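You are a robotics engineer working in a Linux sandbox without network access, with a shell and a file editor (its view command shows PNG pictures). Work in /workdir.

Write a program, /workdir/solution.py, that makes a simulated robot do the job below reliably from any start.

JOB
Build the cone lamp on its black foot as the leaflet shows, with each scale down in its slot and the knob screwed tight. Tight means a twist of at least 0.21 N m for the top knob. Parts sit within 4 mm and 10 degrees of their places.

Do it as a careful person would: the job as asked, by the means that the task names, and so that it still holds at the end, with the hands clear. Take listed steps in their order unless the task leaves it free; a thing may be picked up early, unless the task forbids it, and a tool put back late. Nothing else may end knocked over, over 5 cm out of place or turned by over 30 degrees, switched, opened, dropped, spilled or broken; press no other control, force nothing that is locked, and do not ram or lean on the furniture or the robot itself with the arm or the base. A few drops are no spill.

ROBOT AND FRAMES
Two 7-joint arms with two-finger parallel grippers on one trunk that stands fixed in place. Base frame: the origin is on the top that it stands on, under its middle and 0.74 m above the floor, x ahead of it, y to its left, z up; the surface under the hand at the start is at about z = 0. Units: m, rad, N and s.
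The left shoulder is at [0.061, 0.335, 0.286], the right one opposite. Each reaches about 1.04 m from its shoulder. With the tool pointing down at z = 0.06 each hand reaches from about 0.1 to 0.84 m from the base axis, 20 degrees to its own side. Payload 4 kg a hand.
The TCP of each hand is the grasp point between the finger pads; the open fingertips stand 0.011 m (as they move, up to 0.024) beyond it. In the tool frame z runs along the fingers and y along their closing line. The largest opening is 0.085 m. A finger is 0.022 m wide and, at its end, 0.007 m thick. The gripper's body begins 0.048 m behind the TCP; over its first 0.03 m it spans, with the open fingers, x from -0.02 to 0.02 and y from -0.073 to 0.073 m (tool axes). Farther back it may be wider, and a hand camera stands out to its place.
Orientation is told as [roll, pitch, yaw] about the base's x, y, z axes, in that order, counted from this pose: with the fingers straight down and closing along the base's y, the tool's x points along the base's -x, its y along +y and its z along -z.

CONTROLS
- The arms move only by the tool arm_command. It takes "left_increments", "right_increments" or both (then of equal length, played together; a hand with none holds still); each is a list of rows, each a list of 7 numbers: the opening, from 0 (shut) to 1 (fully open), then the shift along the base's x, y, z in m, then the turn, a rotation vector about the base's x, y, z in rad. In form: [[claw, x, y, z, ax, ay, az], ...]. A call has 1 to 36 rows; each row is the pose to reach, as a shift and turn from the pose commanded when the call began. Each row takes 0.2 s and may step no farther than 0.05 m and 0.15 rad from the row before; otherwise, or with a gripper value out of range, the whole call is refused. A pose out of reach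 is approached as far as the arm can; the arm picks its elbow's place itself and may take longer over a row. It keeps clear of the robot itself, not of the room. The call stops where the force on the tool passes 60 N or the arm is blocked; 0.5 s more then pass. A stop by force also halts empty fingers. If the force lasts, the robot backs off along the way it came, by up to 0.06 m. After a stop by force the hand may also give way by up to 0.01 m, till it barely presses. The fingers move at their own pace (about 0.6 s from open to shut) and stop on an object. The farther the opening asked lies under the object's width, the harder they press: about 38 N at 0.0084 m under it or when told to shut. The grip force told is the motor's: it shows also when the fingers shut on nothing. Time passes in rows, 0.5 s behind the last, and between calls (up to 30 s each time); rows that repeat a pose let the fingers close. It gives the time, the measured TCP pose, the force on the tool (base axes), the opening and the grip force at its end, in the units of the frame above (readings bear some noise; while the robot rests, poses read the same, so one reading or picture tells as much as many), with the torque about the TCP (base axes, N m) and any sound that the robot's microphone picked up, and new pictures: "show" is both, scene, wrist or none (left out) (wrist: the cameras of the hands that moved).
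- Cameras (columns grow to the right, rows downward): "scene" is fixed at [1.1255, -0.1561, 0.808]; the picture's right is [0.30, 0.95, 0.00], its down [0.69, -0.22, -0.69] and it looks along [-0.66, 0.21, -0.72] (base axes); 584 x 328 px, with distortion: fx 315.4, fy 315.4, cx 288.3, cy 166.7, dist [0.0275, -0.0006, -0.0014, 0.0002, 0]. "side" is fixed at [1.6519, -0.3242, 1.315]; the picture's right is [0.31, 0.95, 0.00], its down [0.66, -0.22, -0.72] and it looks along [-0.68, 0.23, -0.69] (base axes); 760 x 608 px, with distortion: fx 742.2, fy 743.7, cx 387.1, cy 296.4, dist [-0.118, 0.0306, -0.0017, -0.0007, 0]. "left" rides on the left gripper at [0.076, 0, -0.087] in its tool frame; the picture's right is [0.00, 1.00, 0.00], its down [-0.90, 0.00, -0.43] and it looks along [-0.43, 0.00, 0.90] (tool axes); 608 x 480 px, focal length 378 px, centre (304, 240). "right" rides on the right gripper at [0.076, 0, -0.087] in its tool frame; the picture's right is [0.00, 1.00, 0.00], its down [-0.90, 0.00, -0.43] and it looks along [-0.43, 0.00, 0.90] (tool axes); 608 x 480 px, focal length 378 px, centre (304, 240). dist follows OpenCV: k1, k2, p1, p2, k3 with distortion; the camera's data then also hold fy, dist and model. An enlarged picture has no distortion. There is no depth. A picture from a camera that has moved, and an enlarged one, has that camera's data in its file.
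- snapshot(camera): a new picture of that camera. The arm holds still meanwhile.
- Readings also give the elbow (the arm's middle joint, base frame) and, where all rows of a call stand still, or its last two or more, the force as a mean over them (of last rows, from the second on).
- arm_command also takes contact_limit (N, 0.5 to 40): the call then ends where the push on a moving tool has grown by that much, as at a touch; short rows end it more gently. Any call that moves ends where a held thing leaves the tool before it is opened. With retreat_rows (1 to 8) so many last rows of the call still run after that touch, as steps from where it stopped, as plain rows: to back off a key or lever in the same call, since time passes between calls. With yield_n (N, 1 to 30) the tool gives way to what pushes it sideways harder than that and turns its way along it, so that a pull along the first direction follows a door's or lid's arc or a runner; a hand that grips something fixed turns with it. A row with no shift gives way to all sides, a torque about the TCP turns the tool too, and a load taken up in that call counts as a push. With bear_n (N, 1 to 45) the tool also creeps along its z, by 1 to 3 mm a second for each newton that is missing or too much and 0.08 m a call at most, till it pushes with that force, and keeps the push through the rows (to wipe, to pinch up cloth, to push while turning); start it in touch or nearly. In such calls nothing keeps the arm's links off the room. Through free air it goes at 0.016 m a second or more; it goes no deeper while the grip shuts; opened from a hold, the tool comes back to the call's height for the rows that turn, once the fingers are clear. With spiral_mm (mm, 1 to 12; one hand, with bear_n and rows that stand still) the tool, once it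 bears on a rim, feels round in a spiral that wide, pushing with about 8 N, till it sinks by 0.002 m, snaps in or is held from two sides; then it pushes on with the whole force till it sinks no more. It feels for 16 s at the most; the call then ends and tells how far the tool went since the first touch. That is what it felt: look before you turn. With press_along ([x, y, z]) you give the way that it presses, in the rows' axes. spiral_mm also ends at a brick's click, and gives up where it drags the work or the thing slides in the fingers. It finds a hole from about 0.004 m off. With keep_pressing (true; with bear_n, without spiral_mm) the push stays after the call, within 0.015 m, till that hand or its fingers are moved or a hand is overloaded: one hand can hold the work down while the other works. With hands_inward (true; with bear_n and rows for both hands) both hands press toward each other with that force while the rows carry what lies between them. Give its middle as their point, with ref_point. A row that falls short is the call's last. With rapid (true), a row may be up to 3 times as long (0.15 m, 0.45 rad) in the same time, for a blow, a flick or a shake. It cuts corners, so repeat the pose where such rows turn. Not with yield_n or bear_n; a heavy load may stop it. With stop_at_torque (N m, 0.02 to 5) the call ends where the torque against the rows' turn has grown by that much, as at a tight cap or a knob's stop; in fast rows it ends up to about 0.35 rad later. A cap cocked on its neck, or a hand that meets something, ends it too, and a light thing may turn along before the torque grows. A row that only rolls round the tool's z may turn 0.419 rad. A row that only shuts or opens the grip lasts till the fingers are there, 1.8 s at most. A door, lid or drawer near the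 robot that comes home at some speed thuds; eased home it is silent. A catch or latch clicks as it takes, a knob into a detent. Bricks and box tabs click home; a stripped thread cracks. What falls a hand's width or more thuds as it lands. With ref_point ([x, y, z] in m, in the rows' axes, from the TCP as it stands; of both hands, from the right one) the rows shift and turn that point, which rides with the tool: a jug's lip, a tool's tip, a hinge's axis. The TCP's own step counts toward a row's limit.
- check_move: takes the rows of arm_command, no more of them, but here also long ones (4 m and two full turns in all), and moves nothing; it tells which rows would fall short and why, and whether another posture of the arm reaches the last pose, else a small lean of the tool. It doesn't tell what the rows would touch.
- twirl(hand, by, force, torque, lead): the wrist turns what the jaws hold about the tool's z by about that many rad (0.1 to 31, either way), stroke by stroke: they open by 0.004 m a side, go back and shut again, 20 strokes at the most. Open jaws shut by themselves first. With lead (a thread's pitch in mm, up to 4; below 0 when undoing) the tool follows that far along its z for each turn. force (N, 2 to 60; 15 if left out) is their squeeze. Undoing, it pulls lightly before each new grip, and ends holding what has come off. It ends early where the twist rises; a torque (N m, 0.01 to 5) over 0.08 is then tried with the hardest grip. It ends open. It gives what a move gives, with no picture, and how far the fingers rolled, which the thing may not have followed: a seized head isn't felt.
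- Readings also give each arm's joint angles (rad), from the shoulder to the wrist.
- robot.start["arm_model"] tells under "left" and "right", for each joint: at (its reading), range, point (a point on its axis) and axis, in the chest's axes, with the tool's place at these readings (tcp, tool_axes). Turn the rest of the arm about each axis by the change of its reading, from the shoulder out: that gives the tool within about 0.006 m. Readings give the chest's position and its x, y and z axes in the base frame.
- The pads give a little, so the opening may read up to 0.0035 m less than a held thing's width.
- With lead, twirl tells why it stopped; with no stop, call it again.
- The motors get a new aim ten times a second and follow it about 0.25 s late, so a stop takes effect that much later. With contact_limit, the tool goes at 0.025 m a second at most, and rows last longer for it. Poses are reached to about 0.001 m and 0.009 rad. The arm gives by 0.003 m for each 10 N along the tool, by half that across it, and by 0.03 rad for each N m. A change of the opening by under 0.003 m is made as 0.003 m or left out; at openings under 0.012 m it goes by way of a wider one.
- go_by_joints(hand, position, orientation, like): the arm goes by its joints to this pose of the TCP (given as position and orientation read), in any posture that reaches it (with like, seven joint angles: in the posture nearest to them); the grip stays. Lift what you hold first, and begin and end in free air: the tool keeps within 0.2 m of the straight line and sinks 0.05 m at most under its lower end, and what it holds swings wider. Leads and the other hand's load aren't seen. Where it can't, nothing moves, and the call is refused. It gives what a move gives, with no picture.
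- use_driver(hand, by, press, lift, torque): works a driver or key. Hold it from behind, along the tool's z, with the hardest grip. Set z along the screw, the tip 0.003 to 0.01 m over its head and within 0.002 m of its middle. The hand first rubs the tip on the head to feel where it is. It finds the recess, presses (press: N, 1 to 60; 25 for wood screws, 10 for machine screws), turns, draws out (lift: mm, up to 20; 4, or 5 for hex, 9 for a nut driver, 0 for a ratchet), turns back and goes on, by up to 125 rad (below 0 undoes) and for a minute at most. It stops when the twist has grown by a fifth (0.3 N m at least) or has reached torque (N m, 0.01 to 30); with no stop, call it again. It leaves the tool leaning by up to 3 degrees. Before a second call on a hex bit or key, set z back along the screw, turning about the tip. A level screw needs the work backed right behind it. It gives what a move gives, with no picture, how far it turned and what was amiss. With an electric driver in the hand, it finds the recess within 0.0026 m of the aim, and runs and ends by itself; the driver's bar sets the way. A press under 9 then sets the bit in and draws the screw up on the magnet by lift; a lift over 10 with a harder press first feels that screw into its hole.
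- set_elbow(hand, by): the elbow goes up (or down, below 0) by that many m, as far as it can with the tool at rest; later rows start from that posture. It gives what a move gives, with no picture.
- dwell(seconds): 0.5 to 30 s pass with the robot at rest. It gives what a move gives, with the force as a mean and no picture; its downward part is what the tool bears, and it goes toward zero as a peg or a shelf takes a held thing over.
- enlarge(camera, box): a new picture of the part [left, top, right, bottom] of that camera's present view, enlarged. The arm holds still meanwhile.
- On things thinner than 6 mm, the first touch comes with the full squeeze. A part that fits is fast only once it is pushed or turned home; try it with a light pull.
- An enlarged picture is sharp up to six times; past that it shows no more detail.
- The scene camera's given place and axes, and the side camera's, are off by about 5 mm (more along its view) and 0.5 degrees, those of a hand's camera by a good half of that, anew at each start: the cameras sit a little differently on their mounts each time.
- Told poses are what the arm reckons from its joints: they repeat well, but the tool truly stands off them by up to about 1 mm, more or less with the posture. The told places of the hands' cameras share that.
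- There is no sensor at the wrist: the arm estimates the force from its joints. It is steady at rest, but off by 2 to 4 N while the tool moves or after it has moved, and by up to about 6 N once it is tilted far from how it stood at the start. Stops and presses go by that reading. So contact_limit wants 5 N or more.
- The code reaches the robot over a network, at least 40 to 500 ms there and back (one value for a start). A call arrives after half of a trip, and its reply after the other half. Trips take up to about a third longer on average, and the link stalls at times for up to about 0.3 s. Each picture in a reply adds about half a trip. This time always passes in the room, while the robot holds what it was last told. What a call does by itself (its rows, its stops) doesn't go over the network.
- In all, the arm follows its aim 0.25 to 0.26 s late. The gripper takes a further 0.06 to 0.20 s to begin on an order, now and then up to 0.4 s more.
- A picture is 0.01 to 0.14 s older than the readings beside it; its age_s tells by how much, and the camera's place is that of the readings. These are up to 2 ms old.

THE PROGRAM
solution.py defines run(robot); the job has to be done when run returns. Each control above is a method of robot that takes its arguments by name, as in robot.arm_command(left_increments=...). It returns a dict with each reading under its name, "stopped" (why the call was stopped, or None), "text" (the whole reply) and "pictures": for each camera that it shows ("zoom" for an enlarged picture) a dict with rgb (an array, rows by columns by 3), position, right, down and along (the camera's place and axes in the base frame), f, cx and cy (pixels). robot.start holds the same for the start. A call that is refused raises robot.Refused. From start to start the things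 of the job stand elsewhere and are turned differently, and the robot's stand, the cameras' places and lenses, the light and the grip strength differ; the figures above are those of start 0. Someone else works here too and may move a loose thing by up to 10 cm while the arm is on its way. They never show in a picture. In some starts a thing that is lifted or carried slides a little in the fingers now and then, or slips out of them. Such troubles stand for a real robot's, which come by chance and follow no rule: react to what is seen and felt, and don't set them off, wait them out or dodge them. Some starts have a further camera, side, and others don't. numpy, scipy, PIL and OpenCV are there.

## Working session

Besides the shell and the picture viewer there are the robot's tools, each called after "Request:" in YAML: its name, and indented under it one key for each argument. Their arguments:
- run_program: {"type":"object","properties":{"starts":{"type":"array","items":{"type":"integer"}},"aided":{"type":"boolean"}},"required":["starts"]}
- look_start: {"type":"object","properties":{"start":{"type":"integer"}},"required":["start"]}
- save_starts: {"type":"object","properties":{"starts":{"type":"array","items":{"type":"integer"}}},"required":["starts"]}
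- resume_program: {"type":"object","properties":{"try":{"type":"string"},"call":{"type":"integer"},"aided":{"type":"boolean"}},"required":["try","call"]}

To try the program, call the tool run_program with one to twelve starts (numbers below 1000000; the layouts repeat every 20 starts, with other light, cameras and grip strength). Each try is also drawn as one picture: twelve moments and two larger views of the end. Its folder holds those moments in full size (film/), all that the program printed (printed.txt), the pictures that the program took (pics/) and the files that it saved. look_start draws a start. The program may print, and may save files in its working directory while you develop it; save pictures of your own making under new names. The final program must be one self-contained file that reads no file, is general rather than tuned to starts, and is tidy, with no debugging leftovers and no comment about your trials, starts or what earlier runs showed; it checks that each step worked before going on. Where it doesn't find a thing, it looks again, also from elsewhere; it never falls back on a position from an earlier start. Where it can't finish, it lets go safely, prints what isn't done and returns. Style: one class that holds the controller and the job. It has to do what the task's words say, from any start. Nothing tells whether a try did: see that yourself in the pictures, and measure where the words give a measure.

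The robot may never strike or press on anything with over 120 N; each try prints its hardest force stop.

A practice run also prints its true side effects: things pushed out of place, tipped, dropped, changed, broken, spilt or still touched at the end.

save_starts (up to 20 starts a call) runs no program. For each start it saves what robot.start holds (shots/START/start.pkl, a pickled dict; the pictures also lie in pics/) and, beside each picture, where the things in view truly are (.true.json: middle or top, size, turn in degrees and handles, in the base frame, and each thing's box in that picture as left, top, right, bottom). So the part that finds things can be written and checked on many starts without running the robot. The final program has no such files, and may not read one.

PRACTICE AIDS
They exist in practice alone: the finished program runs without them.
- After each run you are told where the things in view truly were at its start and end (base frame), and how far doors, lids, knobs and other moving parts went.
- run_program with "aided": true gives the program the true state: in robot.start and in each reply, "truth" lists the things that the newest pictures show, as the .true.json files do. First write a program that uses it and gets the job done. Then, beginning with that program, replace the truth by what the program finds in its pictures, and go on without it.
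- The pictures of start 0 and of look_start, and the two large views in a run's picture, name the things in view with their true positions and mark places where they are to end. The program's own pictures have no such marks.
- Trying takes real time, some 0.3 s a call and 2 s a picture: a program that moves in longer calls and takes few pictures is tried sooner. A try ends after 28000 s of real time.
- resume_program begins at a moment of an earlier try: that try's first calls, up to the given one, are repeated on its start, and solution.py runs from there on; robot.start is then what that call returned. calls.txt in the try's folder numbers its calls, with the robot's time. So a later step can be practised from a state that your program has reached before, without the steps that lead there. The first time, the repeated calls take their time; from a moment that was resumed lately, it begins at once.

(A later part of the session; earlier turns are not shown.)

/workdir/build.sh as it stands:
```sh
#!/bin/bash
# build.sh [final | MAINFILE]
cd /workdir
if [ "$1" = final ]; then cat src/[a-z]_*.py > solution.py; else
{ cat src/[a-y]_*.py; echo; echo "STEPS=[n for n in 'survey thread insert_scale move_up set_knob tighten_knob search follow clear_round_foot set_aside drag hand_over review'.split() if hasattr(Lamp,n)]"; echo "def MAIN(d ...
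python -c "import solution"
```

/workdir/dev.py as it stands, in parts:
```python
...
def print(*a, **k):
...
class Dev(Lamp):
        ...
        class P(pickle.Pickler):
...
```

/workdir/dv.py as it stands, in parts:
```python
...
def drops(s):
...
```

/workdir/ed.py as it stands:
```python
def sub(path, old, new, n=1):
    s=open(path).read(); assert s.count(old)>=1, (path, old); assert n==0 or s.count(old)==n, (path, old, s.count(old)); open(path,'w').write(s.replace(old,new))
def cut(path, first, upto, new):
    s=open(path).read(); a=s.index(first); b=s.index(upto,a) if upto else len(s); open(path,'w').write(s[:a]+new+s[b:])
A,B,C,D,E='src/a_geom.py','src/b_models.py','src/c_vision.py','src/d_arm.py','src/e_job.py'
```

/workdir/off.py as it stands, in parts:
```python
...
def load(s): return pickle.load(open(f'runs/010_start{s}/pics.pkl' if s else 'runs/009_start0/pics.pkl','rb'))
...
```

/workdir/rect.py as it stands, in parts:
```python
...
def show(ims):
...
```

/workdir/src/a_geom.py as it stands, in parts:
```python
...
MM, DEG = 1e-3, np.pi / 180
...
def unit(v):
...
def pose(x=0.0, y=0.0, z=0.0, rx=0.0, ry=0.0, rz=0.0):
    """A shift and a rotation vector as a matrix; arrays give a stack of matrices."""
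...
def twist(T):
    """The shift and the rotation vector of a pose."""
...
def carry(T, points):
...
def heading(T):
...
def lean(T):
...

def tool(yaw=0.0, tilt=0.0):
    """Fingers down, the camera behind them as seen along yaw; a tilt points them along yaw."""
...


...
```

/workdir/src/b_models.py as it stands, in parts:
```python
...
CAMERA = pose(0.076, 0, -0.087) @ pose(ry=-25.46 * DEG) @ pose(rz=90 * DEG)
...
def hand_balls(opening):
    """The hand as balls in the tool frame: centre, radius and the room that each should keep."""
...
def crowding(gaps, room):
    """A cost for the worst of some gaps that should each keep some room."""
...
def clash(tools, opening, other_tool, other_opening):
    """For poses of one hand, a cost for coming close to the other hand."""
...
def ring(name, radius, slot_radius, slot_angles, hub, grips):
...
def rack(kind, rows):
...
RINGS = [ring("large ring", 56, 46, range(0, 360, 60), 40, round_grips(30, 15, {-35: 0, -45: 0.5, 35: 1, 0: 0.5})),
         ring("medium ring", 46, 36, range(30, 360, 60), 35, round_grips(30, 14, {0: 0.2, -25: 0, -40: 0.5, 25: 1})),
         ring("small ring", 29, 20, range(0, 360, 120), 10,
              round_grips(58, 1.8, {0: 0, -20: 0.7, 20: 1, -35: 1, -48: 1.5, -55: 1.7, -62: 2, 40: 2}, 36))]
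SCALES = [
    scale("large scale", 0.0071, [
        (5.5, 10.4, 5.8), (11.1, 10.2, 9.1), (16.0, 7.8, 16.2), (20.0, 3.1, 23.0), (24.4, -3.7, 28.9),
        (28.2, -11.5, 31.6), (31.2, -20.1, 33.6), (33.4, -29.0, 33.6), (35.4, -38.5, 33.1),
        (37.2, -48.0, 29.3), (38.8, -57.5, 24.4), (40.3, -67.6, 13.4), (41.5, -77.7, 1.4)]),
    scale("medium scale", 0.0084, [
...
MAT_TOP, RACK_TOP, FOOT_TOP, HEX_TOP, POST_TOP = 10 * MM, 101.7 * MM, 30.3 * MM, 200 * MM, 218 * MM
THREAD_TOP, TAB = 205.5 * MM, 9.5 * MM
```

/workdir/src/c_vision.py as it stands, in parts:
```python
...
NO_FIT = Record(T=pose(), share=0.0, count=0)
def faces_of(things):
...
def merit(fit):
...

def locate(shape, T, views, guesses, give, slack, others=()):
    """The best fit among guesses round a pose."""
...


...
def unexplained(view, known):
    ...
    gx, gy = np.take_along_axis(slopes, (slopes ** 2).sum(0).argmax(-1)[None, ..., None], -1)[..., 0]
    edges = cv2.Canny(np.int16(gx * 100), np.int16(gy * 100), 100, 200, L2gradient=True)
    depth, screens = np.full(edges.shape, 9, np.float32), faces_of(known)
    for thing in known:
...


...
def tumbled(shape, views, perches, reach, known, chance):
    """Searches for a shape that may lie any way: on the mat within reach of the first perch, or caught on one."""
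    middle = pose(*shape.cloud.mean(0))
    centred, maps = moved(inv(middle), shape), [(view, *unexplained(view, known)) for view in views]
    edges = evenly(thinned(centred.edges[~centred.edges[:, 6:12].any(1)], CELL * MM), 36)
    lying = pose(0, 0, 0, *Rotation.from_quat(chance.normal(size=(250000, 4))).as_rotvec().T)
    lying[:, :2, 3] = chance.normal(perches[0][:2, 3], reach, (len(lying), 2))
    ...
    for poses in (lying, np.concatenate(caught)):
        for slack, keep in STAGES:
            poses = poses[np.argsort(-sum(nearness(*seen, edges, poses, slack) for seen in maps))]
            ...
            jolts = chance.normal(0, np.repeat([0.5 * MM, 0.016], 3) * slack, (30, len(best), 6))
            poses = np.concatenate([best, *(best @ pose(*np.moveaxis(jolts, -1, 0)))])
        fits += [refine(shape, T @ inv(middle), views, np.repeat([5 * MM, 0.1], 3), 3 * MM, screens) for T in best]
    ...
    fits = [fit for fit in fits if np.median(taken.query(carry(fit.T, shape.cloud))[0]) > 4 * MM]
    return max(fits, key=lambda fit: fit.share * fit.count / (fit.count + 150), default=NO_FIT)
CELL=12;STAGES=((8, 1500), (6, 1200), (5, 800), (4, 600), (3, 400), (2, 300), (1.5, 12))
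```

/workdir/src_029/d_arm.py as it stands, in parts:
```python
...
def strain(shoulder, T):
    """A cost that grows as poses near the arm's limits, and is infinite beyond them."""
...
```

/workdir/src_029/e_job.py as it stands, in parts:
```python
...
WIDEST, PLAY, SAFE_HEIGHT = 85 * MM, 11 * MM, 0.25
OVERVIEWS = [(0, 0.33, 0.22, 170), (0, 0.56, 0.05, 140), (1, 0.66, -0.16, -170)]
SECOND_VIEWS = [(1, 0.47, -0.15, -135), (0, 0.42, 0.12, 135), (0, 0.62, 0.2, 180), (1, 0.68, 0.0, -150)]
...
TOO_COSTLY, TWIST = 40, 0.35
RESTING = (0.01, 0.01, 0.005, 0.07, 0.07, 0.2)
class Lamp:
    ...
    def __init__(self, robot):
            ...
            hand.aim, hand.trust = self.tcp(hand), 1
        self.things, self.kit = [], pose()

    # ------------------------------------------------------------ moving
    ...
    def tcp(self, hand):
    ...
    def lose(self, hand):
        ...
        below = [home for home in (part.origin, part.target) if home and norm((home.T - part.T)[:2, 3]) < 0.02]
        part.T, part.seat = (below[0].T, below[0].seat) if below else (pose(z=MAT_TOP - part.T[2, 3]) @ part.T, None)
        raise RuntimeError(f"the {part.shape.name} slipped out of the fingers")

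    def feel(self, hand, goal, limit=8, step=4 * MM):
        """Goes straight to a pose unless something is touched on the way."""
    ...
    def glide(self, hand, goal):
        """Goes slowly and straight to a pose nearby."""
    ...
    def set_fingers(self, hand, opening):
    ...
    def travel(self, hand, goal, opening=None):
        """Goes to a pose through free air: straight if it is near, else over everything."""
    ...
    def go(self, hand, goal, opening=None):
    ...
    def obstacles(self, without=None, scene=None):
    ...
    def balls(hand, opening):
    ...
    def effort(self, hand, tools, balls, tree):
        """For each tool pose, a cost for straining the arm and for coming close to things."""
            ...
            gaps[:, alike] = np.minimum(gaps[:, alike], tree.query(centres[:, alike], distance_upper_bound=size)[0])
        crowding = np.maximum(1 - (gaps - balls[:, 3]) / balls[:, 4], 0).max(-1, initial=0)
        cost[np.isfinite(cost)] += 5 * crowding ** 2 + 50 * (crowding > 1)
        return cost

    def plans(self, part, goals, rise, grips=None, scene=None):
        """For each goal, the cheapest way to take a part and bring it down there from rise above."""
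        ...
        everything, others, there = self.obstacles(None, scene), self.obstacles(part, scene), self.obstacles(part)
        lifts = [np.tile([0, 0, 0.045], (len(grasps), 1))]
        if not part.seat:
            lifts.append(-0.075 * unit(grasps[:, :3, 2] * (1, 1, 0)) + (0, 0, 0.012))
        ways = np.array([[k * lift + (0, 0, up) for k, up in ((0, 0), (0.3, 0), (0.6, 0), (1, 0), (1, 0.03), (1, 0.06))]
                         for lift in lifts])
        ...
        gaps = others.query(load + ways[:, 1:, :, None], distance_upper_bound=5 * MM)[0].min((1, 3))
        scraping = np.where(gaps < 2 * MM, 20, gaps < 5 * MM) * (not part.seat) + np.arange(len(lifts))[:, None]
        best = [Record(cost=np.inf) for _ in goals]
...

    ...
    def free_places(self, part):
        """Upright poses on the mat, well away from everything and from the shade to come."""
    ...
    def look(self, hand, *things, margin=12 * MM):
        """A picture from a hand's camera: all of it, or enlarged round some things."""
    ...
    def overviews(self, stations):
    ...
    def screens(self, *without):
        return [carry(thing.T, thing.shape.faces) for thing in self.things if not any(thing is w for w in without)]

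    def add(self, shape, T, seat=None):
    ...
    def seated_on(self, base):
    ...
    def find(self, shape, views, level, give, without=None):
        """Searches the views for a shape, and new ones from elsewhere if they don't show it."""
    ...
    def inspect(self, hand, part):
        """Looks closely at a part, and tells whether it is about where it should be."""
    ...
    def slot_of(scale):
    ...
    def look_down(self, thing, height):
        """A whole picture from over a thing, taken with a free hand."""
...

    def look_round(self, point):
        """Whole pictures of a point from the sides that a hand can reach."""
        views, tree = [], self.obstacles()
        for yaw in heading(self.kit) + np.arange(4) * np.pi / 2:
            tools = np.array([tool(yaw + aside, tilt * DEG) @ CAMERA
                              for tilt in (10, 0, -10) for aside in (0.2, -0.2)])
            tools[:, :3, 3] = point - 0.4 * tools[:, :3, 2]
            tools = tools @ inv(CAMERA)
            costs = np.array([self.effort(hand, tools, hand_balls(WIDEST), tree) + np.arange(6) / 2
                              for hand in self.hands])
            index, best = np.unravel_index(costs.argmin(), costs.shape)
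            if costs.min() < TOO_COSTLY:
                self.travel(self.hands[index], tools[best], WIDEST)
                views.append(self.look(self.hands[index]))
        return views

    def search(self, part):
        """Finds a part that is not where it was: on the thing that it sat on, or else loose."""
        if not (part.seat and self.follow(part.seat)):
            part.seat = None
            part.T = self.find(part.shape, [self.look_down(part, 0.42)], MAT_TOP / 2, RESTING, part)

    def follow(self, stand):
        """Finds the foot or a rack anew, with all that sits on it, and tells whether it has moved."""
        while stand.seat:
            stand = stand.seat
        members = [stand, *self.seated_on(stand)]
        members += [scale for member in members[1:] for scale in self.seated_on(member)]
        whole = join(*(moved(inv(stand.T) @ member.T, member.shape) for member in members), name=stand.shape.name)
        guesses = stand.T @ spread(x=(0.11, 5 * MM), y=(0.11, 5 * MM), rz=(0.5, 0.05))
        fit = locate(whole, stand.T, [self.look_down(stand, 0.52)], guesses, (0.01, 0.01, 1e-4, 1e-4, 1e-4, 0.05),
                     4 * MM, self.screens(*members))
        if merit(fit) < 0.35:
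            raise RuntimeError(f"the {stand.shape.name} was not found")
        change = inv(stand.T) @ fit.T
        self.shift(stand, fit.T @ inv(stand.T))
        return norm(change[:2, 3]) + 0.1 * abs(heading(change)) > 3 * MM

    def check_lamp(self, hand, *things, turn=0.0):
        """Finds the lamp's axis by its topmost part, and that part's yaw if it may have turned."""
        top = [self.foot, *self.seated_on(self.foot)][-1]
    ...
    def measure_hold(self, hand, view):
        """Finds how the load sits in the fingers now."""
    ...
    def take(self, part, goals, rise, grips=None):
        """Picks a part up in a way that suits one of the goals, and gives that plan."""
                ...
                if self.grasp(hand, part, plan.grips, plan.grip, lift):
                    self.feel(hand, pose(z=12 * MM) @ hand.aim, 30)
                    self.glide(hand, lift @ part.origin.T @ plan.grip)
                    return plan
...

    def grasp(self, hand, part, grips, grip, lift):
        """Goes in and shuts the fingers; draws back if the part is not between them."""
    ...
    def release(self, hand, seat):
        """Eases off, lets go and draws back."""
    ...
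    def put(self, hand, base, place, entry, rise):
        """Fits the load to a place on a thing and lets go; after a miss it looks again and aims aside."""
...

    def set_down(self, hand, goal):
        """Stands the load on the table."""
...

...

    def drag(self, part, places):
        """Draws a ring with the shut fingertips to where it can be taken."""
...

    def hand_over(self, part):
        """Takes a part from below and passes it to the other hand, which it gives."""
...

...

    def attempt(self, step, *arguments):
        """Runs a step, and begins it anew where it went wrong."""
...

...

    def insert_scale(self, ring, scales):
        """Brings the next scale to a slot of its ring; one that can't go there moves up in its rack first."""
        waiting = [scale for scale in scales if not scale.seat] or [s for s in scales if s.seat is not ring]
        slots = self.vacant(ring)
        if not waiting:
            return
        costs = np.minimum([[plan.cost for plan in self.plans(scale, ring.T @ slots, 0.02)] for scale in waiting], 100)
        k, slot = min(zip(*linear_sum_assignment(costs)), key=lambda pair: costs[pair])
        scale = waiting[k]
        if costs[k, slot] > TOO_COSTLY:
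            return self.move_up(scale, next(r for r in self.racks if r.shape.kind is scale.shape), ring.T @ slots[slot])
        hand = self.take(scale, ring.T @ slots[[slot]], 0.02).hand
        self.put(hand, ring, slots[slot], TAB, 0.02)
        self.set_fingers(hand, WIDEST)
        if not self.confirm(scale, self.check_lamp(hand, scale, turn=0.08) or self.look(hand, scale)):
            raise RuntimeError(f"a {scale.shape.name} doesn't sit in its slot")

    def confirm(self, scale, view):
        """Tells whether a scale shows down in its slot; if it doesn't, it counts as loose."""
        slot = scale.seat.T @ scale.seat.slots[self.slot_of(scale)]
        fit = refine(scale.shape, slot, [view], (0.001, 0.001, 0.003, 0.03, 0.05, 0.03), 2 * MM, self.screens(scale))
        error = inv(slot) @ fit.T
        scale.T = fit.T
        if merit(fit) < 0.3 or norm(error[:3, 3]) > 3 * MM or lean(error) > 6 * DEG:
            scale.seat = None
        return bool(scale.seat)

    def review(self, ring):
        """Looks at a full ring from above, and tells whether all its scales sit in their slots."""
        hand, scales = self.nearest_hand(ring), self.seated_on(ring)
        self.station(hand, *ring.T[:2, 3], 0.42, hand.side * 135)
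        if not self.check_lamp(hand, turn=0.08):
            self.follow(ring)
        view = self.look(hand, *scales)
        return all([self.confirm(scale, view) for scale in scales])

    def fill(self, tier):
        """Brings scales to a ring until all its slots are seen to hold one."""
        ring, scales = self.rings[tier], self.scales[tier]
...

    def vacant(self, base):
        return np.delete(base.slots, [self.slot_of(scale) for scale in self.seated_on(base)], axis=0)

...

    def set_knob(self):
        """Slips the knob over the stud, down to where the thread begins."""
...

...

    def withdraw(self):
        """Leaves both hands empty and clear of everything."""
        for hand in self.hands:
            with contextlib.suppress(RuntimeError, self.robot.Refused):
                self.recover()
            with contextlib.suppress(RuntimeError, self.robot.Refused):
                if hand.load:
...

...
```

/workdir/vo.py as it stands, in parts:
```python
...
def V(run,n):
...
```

View /workdir/v/a.png

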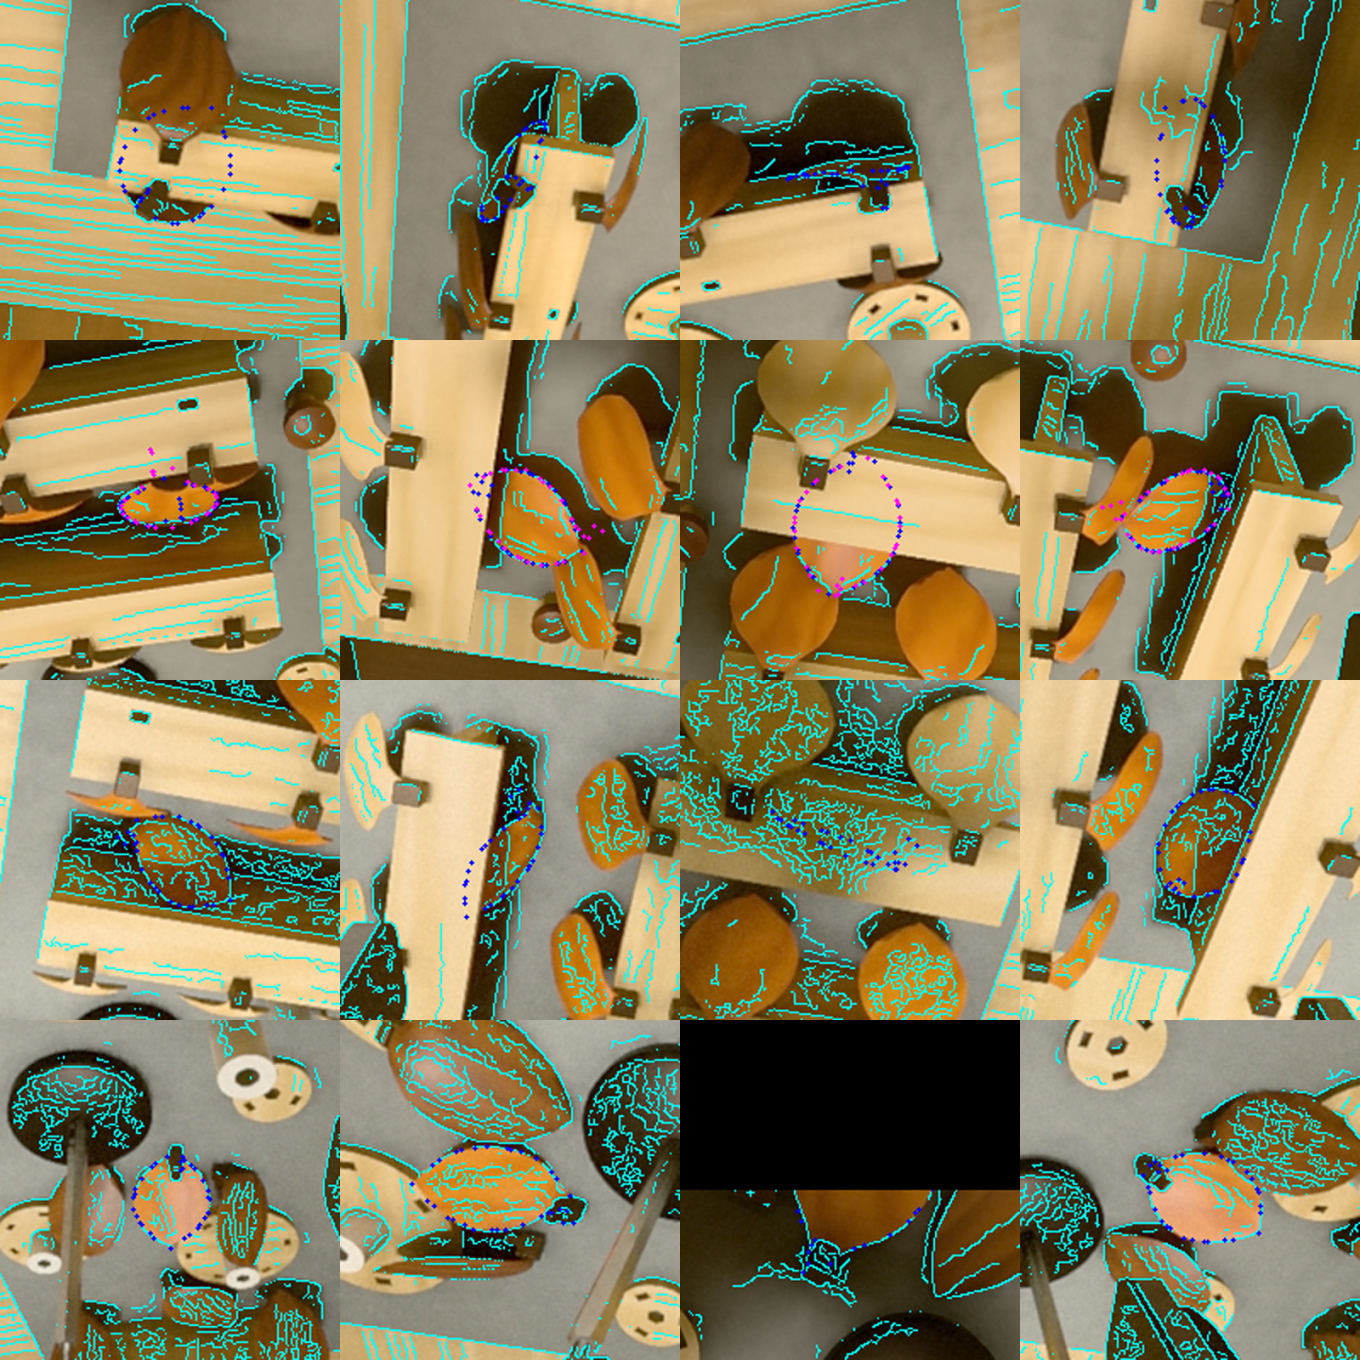

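```bash
cd /workdir && cat > p3.py <<'EOF'
from ed import *
sub(C,'''    edges = cv2.Canny(np.int16(gx * 100), np.int16(gy * 100), 100, 200, L2gradient=True)
''','''    faint = 70 + 150 * np.median(np.hypot(gx, gy))
    edges = cv2.Canny(np.int16(gx * 100), np.int16(gy * 100), faint, 2 * faint, L2gradient=True)
''')
sub(C,'''    middle = pose(*shape.cloud.mean(0))
''','''    middle, flips = pose(*shape.cloud.mean(0)), pose(0, 0, 0, *np.pi * np.linalg.eigh(np.cov(shape.cloud.T))[1])
''')
sub(C,'''np.concatenate([best, *(best @ pose(*np.moveaxis(jolts, -1, 0)))])''','''np.concatenate([best, *(best @ flips[:, None]), *(best @ pose(*np.moveaxis(jolts, -1, 0)))])''')
sub(C,'CELL=12','CELL=10')
EOF
python p3.py;  time ( (python t13.py 0 > o1.txt 2>&1 &) ; python t13.py 1; sleep 3; cat o1.txt); python - <<'EOF'
from dv import *
for s in (20,21,22,29):
    d=drops(s)[4]
    out=[]
    for n in range(d.a,d.b+1):
        v=V(d.run,n);sl=np.array([cv2.Sobel(v.root, cv2.CV_32F, k, 1 - k) for k in (1, 0)]);out.append(np.median(np.sqrt((sl**2).sum(0).max(-1))).round(2))
    print(s,out)
EOF
```

```text
40 13
29 medium scale 134 ['OK 0.66/285', 'OK 0.66/286', 'xx 0.68/222', 'OK 0.66/283', 'OK 0.66/286']
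21 small scale 194 ['OK 0.60/362', 'OK 0.60/365', 'OK 0.61/356', 'OK 0.62/351', 'OK 0.62/355']
29 medium scale 200 ['xx 0.37/524', 'xx 0.34/478', 'xx 0.34/502', 'xx 0.35/477', 'xx 0.38/531']
40 13
21 large scale 199 ['OK 0.54/375', 'OK 0.55/366', 'OK 0.54/393', 'OK 0.54/375', 'OK 0.53/396']
21 medium scale 207 ['OK 0.72/254', 'OK 0.71/259', 'OK 0.72/257', 'OK 0.71/257', 'OK 0.71/254']
22 large scale 63 ['OK 0.80/206', 'xx 0.51/236', 'OK 0.80/206', 'OK 0.80/206', 'OK 0.80/206']
20 [np.float32(0.68), np.float32(0.67), np.float32(0.74), np.float32(0.75)]
21 [np.float32(0.69), np.float32(0.72), np.float32(0.7), np.float32(0.66)]
22 [np.float32(0.74), np.float32(0.75), np.float32(0.78), np.float32(0.76)]
29 [np.float32(1.04), np.float32(0.96), np.float32(1.07), np.float32(1.04)]
real	2m35.140s
user	2m29.871s
sys	0m1.318s
```

```bash
cd /workdir && cat > p4.py <<'EOF'
from ed import *
s=open(C).read()
s=s.replace("CELL=10;STAGES=((8, 1500), (6, 1200), (5, 800), (4, 600), (3, 400), (2, 300), (1.5, 12))\n","").replace('CELL * MM','10 * MM').replace('in STAGES:','in ((8, 1500), (6, 1200), (5, 800), (4, 600), (3, 400), (2, 300), (1.5, 12)):')
s=s.replace("key=lambda fit: fit.share * fit.count / (fit.count + 150), default=NO_FIT)","key=weight, default=NO_FIT)")
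s=s.replace('''def locate(shape''','''def weight(fit):
    """The merit of a fit to several views, in which much of the shape should show."""
    return fit.share * fit.count / (fit.count + 150)


def locate(shape''')
open(C,'w').write(s)
sub(E,'''        self.things, self.kit = [], pose()
''','''        self.things, self.kit, self.chance = [], pose(), np.random.default_rng(0)
''')
sub(E,'''        part.T, part.seat = (below[0].T, below[0].seat) if below else (pose(z=MAT_TOP - part.T[2, 3]) @ part.T, None)
''','''        part.T = below[0].T if below else pose(z=MAT_TOP - carry(part.T, part.shape.cloud)[:, 2].min()) @ part.T
        part.seat = self.foot if below and below[0].seat is self.foot else None
''')
sub(E,'''        crowding = np.maximum(1 - (gaps - balls[:, 3]) / balls[:, 4], 0).max(-1, initial=0)
        cost[np.isfinite(cost)] += 5 * crowding ** 2 + 50 * (crowding > 1)
''','''        cost[np.isfinite(cost)] += crowding(gaps - balls[:, 3], balls[:, 4])
''')
sub(E,'''        lifts = [np.tile([0, 0, 0.045], (len(grasps), 1))]
        if not part.seat:
            lifts.append(-0.075 * unit(grasps[:, :3, 2] * (1, 1, 0)) + (0, 0, 0.012))
''','''        lifts = [(0, 0, 0.045)]
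        if not part.seat:
            lifts += [-0.075 * unit(grasps[:, :3, 2] * (1, 1, 0)) + (0, 0, 0.012),
                      0.06 * unit((0, 0, 0.2) - grasps[:, :3, 2]), 0.055 * unit(part.T[:3, 2] + (0, 0, 1.2))]
        lifts = [np.broadcast_to(lift, (len(grasps), 3)) for lift in lifts]
''')
sub(E,'np.arange(len(lifts))[:, None]','np.sign(range(len(lifts)))[:, None]')
sub(E,'''        return [carry(thing.T, thing.shape.faces) for thing in self.things if not any(thing is w for w in without)]
''','''        return faces_of(self.others(*without))

    def others(self, *without):
        return [thing for thing in self.things if not any(thing is w for w in without)]
''')
cut(E,'    def look_round(self, point):','    def follow(self, stand):','''    def look_round(self, point):
        """Whole pictures of a point from four sides, as slanted as a hand can reach."""
        views, tree = [], self.obstacles()
        tilt, aside, distance = np.array(list(itertools.product((10, 0, -10, -20), (0.2, -0.2, 0.6), (0.4, 0.32)))).T
        for yaw in heading(self.kit) + np.arange(4) * np.pi / 2:
            eyes = tool(yaw + aside, tilt * DEG) @ CAMERA
            eyes[:, :3, 3] = point - distance[:, None] * eyes[:, :3, 2]
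            tools, liking = eyes @ inv(CAMERA), tilt / 8 - 3 * np.abs(aside) + 10 * distance
            costs = np.array([self.effort(hand, tools, hand_balls(WIDEST), tree) - liking for hand in self.hands])
            index, best = np.unravel_index(costs.argmin(), costs.shape)
            if costs.min() < TOO_COSTLY:
                self.travel(self.hands[index], tools[best], WIDEST)
                views.append(self.look(self.hands[index]))
        return views

    def search(self, part):
        """Finds a part that is not where it was: on the thing that it sat on, at rest on the table, or fallen."""
        if part.seat and self.follow(part.seat):
            return
        part.seat = None
        if hasattr(part.shape, "rests"):
            with contextlib.suppress(RuntimeError):
                part.T = self.find(part.shape, [self.look_down(part, 0.42)], MAT_TOP / 2, RESTING, part)
                return
        self.hunt(part)

    def hunt(self, part):
        """Finds a part that may lie any way; a scale that has fallen into a slot sits there."""
        perches = [part.T, *(home.T for home in (part.origin, part.target) if home)]
        views, best = self.look_round(np.r_[part.T[:2, 3], 0.06]), NO_FIT
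        for reach, stations in ((0.06, []), (0.06, []), (0.12, OVERVIEWS), (0.2, SECOND_VIEWS)):
            views += self.overviews(stations)
            best = max(best, tumbled(part.shape, views, perches, reach, self.others(part), self.chance), key=weight)
            if weight(best) > (0.34 if stations or reach > 0.1 else 0.44):
                break
        if weight(best) < 0.3:
            raise RuntimeError(f"the {part.shape.name} was not found")
        part.T = best.T
        for base, slot in self.homes(part):
            if self.sits(part.T, base.T @ slot):
                part.T, part.seat = base.T @ slot, base

    @staticmethod
    def sits(T, place):
        error = twist(inv(place) @ T)
        return norm(error[:3]) < 3 * MM and norm(error[3:]) < 6 * DEG

''')
sub(E,'''                    self.feel(hand, pose(z=12 * MM) @ hand.aim, 30)
''','''                    self.feel(hand, pose(*(0.27 * plan.lift)) @ hand.aim, 30)
''')
cut(E,'    def set_down(self, hand, goal):','    def drag(self','''    def ease(self, hand, goals):
        """For each goal, the cost of bringing the load down there as it is held, and of letting go."""
        tools = pose(z=np.array([0, 0.02]))[:, None] @ goals @ inv(hand.hold)
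        return self.effort(hand, tools, hand_balls(hand.grips.width + PLAY), self.obstacles(hand.load)).max(0)

    def set_down(self, hand, places):
        """Stands the load on the table, in the best of some places."""
        costs = self.ease(hand, places)
        if costs.min() > TOO_COSTLY:
            return self.lay_down(hand)
        goal = places[costs.argmin()]
        self.travel(hand, pose(z=0.03) @ goal @ inv(hand.hold))
        self.measure_hold(hand, self.look(hand, hand.load))
        self.glide(hand, pose(z=0.012) @ goal @ inv(hand.hold))
        self.feel(hand, pose(z=-3 * MM) @ goal @ inv(hand.hold), 7, 1.5 * MM)
        self.release(hand, None)

    def lay_down(self, hand):
        """Lowers the load on to a free piece of the mat however it is held, and lets go."""
        part = hand.load
        overs = pose(*(self.free_places(part)[::12] - part.T)[:, :2, 3].T) @ hand.aim
        overs[:, 2, 3] += MAT_TOP + 0.03 - carry(part.T, part.shape.cloud)[:, 2].min()
        overs = (pose(z=np.arange(6) * 0.03)[:, None] @ overs).reshape(-1, 4, 4)
        over = overs[np.argmin(self.ease(hand, overs @ hand.hold) + 100 * overs[:, 2, 3])]
        self.travel(hand, over)
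        self.feel(hand, pose(z=-0.06) @ over)
        self.release(hand, None)

    def vacant(self, base):
        return np.delete(base.slots, [self.slot_of(scale) for scale in self.seated_on(base)], axis=0)

    def homes(self, part):
        """The vacant slots for a scale, in the racks and in its ring, each with the thing that has it."""
        rings = [ring for ring, kind in zip(self.rings, SCALES) if kind is part.shape]
        return [(base, slot) for base in (*self.racks, *rings) if rings for slot in self.vacant(base)]

    def stow(self, hand):
        """Frees a hand: a scale goes into a vacant slot, in a rack if it can, and anything else on to the table."""
        part, homes = hand.load, self.homes(hand.load)
        if not homes:
            return self.set_down(hand, np.array([part.origin.T, *self.free_places(part)]))
        costs = self.ease(hand, np.array([base.T @ slot for base, slot in homes]))
        if costs.min() > TOO_COSTLY:
            return self.lay_down(hand)
        self.put(hand, *homes[np.argmin(costs + [8 * bool(base.seat) for base, _ in homes])], TAB, 0.02)

    def set_aside(self, part):
        """Stands a part upright on a free piece of the mat; one that is upside down changes hands."""
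        places = self.free_places(part)
        barred = self.plan(part, places, 0.03).cost > TOO_COSTLY
        if barred and hasattr(part.shape, "touches"):
            self.drag(part, places)
        elif barred and hasattr(part.shape, "makeshifts"):
            self.set_down(self.hand_over(part), places)
        else:
            self.set_down(self.take(part, places, 0.03).hand, places)

''')
cut(E,'    def hand_over(self, part):','    def attempt(','''    def makeshift(self, part):
        """The kind of makeshift by which a part is best taken, with the room for the other hand in its costs."""
        grips, kinds = part.shape.passing_grips, []
        for kind in part.shape.makeshifts:
            room = np.min([clash(kind.tools, kind.width + PLAY, T, grips.width + PLAY) for T in grips.tools], 0)
            kinds.append(Record(tools=kind.tools, width=kind.width, costs=kind.costs + room))
        return min(kinds, key=lambda kind: self.plan(part, part.T[None], 0.03, kind).cost)

    def meeting(self, giver, taker):
        """The giver's pose and the taker's grip with which the load passes best from hand to hand."""
        grips, tree = giver.load.shape.passing_grips, self.obstacles(giver.load)
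        poses = pose(0.42, 0, 0.42) @ any_way(self.chance, 4000)
        giving, taking = poses[:, None] @ inv(giver.hold), poses[:, None] @ grips.tools
        costs = grips.costs + clash(grips.tools, grips.width + PLAY, inv(giver.hold), giver.grips.width + PLAY)
        for hand, tools, width in ((giver, giving, giver.grips.width), (taker, taking, grips.width)):
            costs = costs + self.effort(hand, tools, hand_balls(width), tree) + 4 * tools[..., 1:3, 2] @ (hand.side, 0.5)
            costs += strain(hand.shoulder, tools @ pose(z=-0.11))
        if costs.min() > TOO_COSTLY:
            raise RuntimeError(f"the hands can't pass the {giver.load.shape.name} to each other")
        best, grip = np.unravel_index(costs.argmin(), costs.shape)
        return giving[best, 0], grips.tools[grip]

    def hand_over(self, part):
        """Takes a part by a makeshift and passes it to the other hand, which it gives."""
        plan = self.take(part, part.T[None], 0.03, self.makeshift(part))
        giver, taker = sorted(self.hands, key=lambda hand: hand is not plan.hand)
        giving, grip = self.meeting(giver, taker)
        self.travel(giver, giving)
        with contextlib.suppress(RuntimeError):
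            self.measure_hold(giver, self.look(giver, part))
        grips, origin = part.shape.passing_grips, part.origin
        for distance in (0.11, 0.045):
            lift = pose(*(-distance * (part.T @ grip)[:3, 2]))
            self.go(taker, lift @ part.T @ grip, grips.width + PLAY)
            if not self.inspect(taker, part):
                raise RuntimeError(f"the {part.shape.name} doesn't show in the fingers")
            giver.hold = inv(self.tcp(giver)) @ part.T
        if not self.grasp(taker, part, grips, grip, lift):
            raise RuntimeError(f"the {part.shape.name} could not be handed over")
        giver.load, part.origin = None, origin
        self.set_fingers(giver, giver.grips.width + PLAY)
        self.glide(giver, giver.aim @ pose(z=-0.11))
        return taker

    def recover(self):
        """Empties the hands."""
        for hand in self.hands:
            with contextlib.suppress(RuntimeError):
                if hand.load:
                    self.stow(hand)
            if hand.load:
                self.lay_down(hand)

''')
cut(E,'    def insert_scale(self','    def confirm(','''    def insert_scale(self, ring, scales):
        """Brings the next scale to a slot of its ring; one that can't go there is put into a better place first."""
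        waiting, slots = [scale for scale in scales if scale.seat is not ring], self.vacant(ring)
        for scale in waiting:
            if not scale.seat:
                return self.retrieve(scale)
        if not waiting:
            return
        costs = np.minimum([[plan.cost for plan in self.plans(scale, ring.T @ slots, 0.02)] for scale in waiting], 100)
        k, slot = min(zip(*linear_sum_assignment(costs)), key=lambda pair: costs[pair])
        scale = waiting[k]
        if costs[k, slot] > TOO_COSTLY:
            return self.move_up(scale, ring.T @ slots[slot])
        hand = self.take(scale, ring.T @ slots[[slot]], 0.02).hand
        self.put(hand, ring, slots[slot], TAB, 0.02)
        self.set_fingers(hand, WIDEST)
        if not self.confirm(scale, self.check_lamp(hand, scale, turn=0.08) or self.look(hand, scale)):
            raise RuntimeError(f"a {scale.shape.name} doesn't sit in its slot")

    def move_up(self, scale, goal):
        """Puts a scale into a rack's slot from which it can be brought to its goal."""
        homes = [(base, slot) for base, slot in self.homes(scale) if not base.seat]
        if not homes:
            raise RuntimeError(f"there is no way to bring the {scale.shape.name} to its place")
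        places = np.array([rack.T @ slot for rack, slot in homes])
        onward = [self.plan(Record(shape=scale.shape, T=T, seat=scale.seat), goal[None], 0.02).cost for T in places]
        best = np.argmin(np.add(onward, [plan.cost for plan in self.plans(scale, places, 0.02)]))
        self.put(self.take(scale, places[[best]], 0.02).hand, *homes[best], TAB, 0.02)

    def retrieve(self, scale):
        """Finds a fallen scale and puts it into a vacant slot; where its head is out of reach it changes hands."""
        self.hunt(scale)
        if not scale.seat:
            goals, grips = np.array([base.T @ slot for base, slot in self.homes(scale)]), scale.shape.steep_grips
            by_head = self.plan(scale, goals, 0.02, grips).cost < TOO_COSTLY
            self.stow(self.take(scale, goals, 0.02, grips).hand if by_head else self.hand_over(scale))

''')
sub(E,'''        error = inv(slot) @ fit.T
        scale.T = fit.T
        if merit(fit) < 0.3 or norm(error[:3, 3]) > 3 * MM or lean(error) > 6 * DEG:
''','''        scale.T = fit.T
        if merit(fit) < 0.3 or not self.sits(fit.T, slot):
''')
s=open(E).read(); a=s.rindex('    def vacant(self, base):'); b=s.index('    def set_knob(');open(E,'w').write(s[:a]+s[b:])
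cut(E,'    def withdraw(self):',None,'''    def withdraw(self):
        """Leaves both hands empty and clear of everything."""
        for step in (self.recover, *(partial(self.park, hand) for hand in self.hands)):
            with contextlib.suppress(RuntimeError, self.robot.Refused):
                step()
''')
sub(C,'pose(0, 0, 0, *Rotation.from_quat(chance.normal(size=(250000, 4))).as_rotvec().T)','any_way(chance, 250000)')
sub(A,'''def tool(yaw''','''def any_way(chance, count):
    return pose(0, 0, 0, *Rotation.from_quat(chance.normal(size=(count, 4))).as_rotvec().T)


def tool(yaw''')
EOF
python p4.py && ./build.sh && cat > t15.py <<'EOF'
from dv import *
import time
def euler(T): return Rotation.from_matrix(T[:3,:3]).as_euler('ZYX',degrees=True).round()
old={**pickle.load(open('tumb_21_29.pkl','rb')),**pickle.load(open('tumb_20_22.pkl','rb'))}
old[('22',125)]=pickle.load(open('tumb2_20_22.pkl','rb'))[('22',125)]
for s in sys.argv[1:]:
    for d in drops(s):
        st=state(d.run,d.state);st.chance=np.random.default_rng(0);shape=SHAPES[d.name];T=old[(s,d.state)].T
        tier=[k for k in range(3) if SCALES[k] is shape][0]
        # scene as it would be at that tier: earlier rings gone from the mat
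        z=FOOT_TOP+.085
        st.sleeve.T=st.foot.T@pose(z=FOOT_TOP);st.sleeve.seat=st.foot
        for k in range(tier+1):
            st.rings[k].T=st.foot.T@pose(z=z,rz=30*DEG);st.rings[k].seat=st.foot;z+=RINGS[k].height
            if k<tier:
                st.things=[t for t in st.things if t.shape is not SCALES[k]]
                for slot in RINGS[k].slots: st.add(SCALES[k],st.rings[k].T@slot,st.rings[k])
        p=st.add(shape,T);homes=st.homes(p)
        if any(st.sits(T,b.T@sl) for b,sl in homes): continue
        t0=time.time();goals=np.array([b.T@sl for b,sl in homes]);a=st.plan(p,goals,.02,shape.steep_grips)
        txt=f'{s} {d.name} {d.h} {(T[:3,3]*1000).round()} {euler(T)} head {a.cost:.1f}'
        if a.cost<40: txt+=f' {a.hand.name} lean {180-lean(T@a.grip)/DEG:.0f} slant {180-lean(a.grip)/DEG:.0f} lift {(a.lift*1000).round()}'
        kind=st.makeshift(p);b=st.plan(p,T[None],.03,kind);txt+=f' | make w{kind.width*1000:.0f} {b.cost:.1f}'
        if b.cost<40:
            txt+=f' {b.hand.name} lean {180-lean(T@b.grip)/DEG:.0f} lift {(b.lift*1000).round()}'
            g=b.hand;t=[h for h in st.hands if h is not g][0];g.load,g.hold,g.grips=p,inv(b.grip),kind
            try:
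                G,grip=st.meeting(g,t);P=G@g.hold;t.load,t.hold,t.grips=p,inv(grip),shape.grips
                txt+=f' meet {G[:3,2]} {(P@grip)[:3,2]} clash {clash(grip[None],.023,b.grip,kind.width+PLAY)} stow {st.ease(t,goals).min():.1f}'
            except RuntimeError as e: txt+=str(e)
        print(txt,f'{time.time()-t0:.0f}s',flush=True)
EOF
(python t15.py 20 22 > o1.txt 2>&1 &) ; python t15.py 21 29; cat o1.txt
```

```text
21 large scale 193 [ 553. -117.   14.] [160. -71.  -2.] head inf | make w67 0.7 right lean 9 lift [ 0.  0. 45.] meet [ 0.1   0.75 -0.66] [ 0.19 -0.55 -0.81] clash [0.3] stow 67.3 1s
21 large scale 199 [ 640. -316.  107.] [-43.  38.  27.] head 2.3 right lean 41 slant 5 lift [  4. -75.  12.] | make w67 178.6 0s
21 large scale 160 [584. -40.  14.] [ 97. -70.  -2.] head 340.3 | make w67 0.2 right lean 7 lift [ 0.  0. 45.] meet [-0.03  0.54 -0.84] [-0.02 -0.69 -0.72] clash [0.] stow 0.0 1s
21 medium scale 207 [364. 199.  16.] [ 22. -88. 109.] head 476.6 | make w64 23.3 left lean 5 lift [ 0.  0. 45.] meet [-0.07 -0.73 -0.68] [ 0.04  0.74 -0.67] clash [0.] stow 0.0 1s
21 medium scale 134 [221.  59.  23.] [ 120.    1. -139.] head inf | make w3 159.4 1s
21 medium scale 206 [258. 214.  15.] [-39. -71.   2.] head inf | make w64 120.4 0s
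21 small scale 194 [282.  31.  16.] [-144.  -38.   89.] head 719.1 | make w3 163.0 1s
21 small scale 95 [432. 139.  17.] [-18. -39.  90.] head 654.4 | make w3 167.7 0s
29 large scale 154 [ 624. -192.   21.] [-96.  -1. 142.] head inf | make w3 1.6 left lean 22 lift [-53.  53.  12.] meet [-0.03 -0.82 -0.58] [ 0.03  0.93 -0.36] clash [0.] stow 0.0 1s
29 large scale 215 [ 519. -148.   24.] [105. -70.   2.] head 82.4 | make w67 0.6 right lean 9 lift [ 0.  0. 45.] meet [ 0.16  0.55 -0.82] [-0.   -0.45 -0.89] clash [0.] stow 0.0 1s
29 large scale 113 [577. -30.  17.] [ 34. -49. -87.] head 667.0 | make w3 146.0 0s
29 medium scale 200 [533. -33.  25.] [ -57.   37. -179.] head inf | make w64 1.9 right lean 17 lift [  7. -13.  58.] meet [-0.08  0.99 -0.08] [ 0.08 -0.96 -0.27] clash [0.] stow 0.0 1s
29 medium scale 134 [256.  98.  18.] [ 88. -35. -91.] head inf | make w3 193.9 1s
29 medium scale 131 [299. -26.  26.] [-175.   38.  180.] head inf | make w64 173.9 1s
29 small scale 155 [297.  43.  17.] [-57. -30.  -1.] head 101.8 | make w66 155.9 0s
29 small scale 118 [409.  67.  25.] [144. -18. 180.] head inf | make w3 5.9 left lean 68 lift [61. 43. 12.] meet [ 0.19 -0.9  -0.4 ] [ 0.07  0.78 -0.62] clash [0.] stow 0.0 1s
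20 medium scale 49 [250. 215. 106.] [-46.  50.  -0.] head 2.4 right lean 40 slant 10 lift [ 23. -24.  50.] | make w3 177.4 1s
20 small scale 44 [418. 189. 107.] [-46.  67.  -2.] head 3.4 right lean 57 slant 10 lift [ 33. -31.  40.] | make w3 148.3 1s
22 large scale 63 [ 709. -243.  106.] [-47.  12.  -9.] head 2.5 right lean 9 slant 15 lift [ 0.  0. 45.] | make w67 185.0 0s
22 medium scale 56 [224. 242. 107.] [136.  16.   3.] head 3.2 left lean 5 slant 20 lift [ 0.  0. 45.] | make w3 184.5 1s
22 medium scale 14 [319. 287. 106.] [-45.  12.   1.] head 0.1 left lean 12 slant 0 lift [ 0.  0. 45.] | make w64 70.6 0s
22 small scale 67 [366. -33.  16.] [  63.  -89. -120.] head inf | make w3 168.8 1s
22 small scale 31 [503. 140.  18.] [-69. -30.  -0.] head 2.1 left lean 15 slant 15 lift [ 0.  0. 45.] | make w66 1.3 left lean 6 lift [ 0.  0. 45.] meet [ 0.25 -0.45 -0.86] [ 0.25  0.5  -0.83] clash [0.93] stow 0.0 1s
```

```bash
cd /workdir && cat > t16.py <<'EOF'
from dv import *
for shape in SCALES:
    tree=cKDTree(shape.cloud)
    for kind in [*shape.makeshifts,shape.steep_grips]:
        b=hand_balls(kind.width+PLAY)
        c=np.max([crowding(tree.query(carry(kind.tools@pose(z=-z),b[:,:3]))[0]-b[:,3],b[:,4]) for z in (0,.01,.02)],0)
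        room=np.min([clash(kind.tools, kind.width + PLAY, T, .012 + PLAY) for T in shape.grips.tools], 0)
        print(shape.name,round(kind.width*1000,1),'self',c[::2 if kind is not shape.steep_grips else 1].round().astype(int))
        if kind is not shape.steep_grips: print('   room',room.round().astype(int).reshape(-1,2).T)
EOF
python t16.py
```

```text
large scale 67.2 self [0 0 0 0 0 0 0 0 0 0 0 0 0 0]
   room [[ 0  0  0  0  0  0  4 59 62  0  0  0  0  0]
 [ 0  0  0  0  0  0 60  2  0  0  0  0  0  0]]
large scale 3.0 self [0 0 0 0 0 0 0 0 0 0 0 0 0 0 0 0 0 0 0 0 0 0 0 0 0 0 0 0 0 0 0 0 0 0 0 0 0 0 0 0 0 0 0 0 0 0 0 0 0 0]
   room [[0 0 0 0 0 0 0 0 0 0 0 0 0 0 0 0 0 0 0 0 0 0 0 0 0 0 0 0 0 0 0 0 0 0 0 0 0 0 0 0 0 0 0 0 0 0 0 0 0 0]
 [0 0 0 0 0 0 0 0 0 0 0 0 0 0 0 0 0 0 0 0 0 0 0 0 0 0 0 0 0 0 0 0 0 0 0 0 0 0 0 0 0 0 0 0 1 0 0 0 0 1]]
large scale 12.0 self [0 0 0 0 0 0 0 0 0 0 0 0 0 0]
medium scale 64.2 self [0 0 0 0 0 0 0 0 0 0 0 0 0 0]
   room [[ 0  0  0  0  0  0  4 69 64 56  0  0  0  0]
 [ 0  0  0  0  0  0  4 59  0  0  0  0  0  0]]
medium scale 3.0 self [0 0 0 0 0 0 0 0 0 0 0 0 0 0 0 0 0 0 0 0 0 0 0 0 0 0 0 0 0 0 0 0 0 0 0 0 0 0 0 0 0 0 0 0 0 0 0 0 0 0]
   room [[0 0 0 0 0 0 0 0 0 0 0 0 0 0 0 0 0 0 0 0 0 0 0 0 0 0 0 0 0 0 0 0 0 0 0 0 0 0 0 0 0 0 0 0 0 0 0 0 0 0]
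 [0 0 0 0 0 0 0 0 0 0 0 0 0 0 0 0 0 0 0 0 0 0 0 0 0 0 0 0 0 0 0 0 0 0 0 0 0 0 0 0 0 0 0 0 1 0 0 0 0 1]]
medium scale 12.0 self [0 0 0 0 0 0 0 0 0 0 0 0 0 0]
small scale 65.6 self [0 0 0 0 0 0 0 0 0 0 0 0 0 0]
   room [[ 0  0  0  0  0  0  1 74 68 69 58  0  0  0]
 [ 0  0  0  0  0  0  1 78 61  1  0  0  0  0]]
small scale 3.0 self [0 0 0 0 0 0 0 0 0 0 0 0 0 0 0 0 0 0 0 0 0 0 0 0 0 0 0 0 0 0 0 0 0 0 0 0 0 0 0 0 0 0 0 0 0 0 0 0 0 0]
   room [[0 0 0 0 0 0 0 0 0 0 0 0 0 0 0 0 0 0 0 0 0 0 0 0 0 0 0 0 0 0 0 0 0 0 0 0 0 0 0 0 0 0 0 0 0 0 0 0 0 0]
 [0 0 0 0 0 0 0 0 0 0 0 0 0 0 0 0 0 0 0 0 0 0 0 0 0 0 0 0 0 0 0 0 0 0 0 0 0 0 0 0 0 0 0 0 0 0 0 0 0 0]]
small scale 12.0 self [0 0 0 0 0 0 0 0 0 0 0 0 0 0]
```

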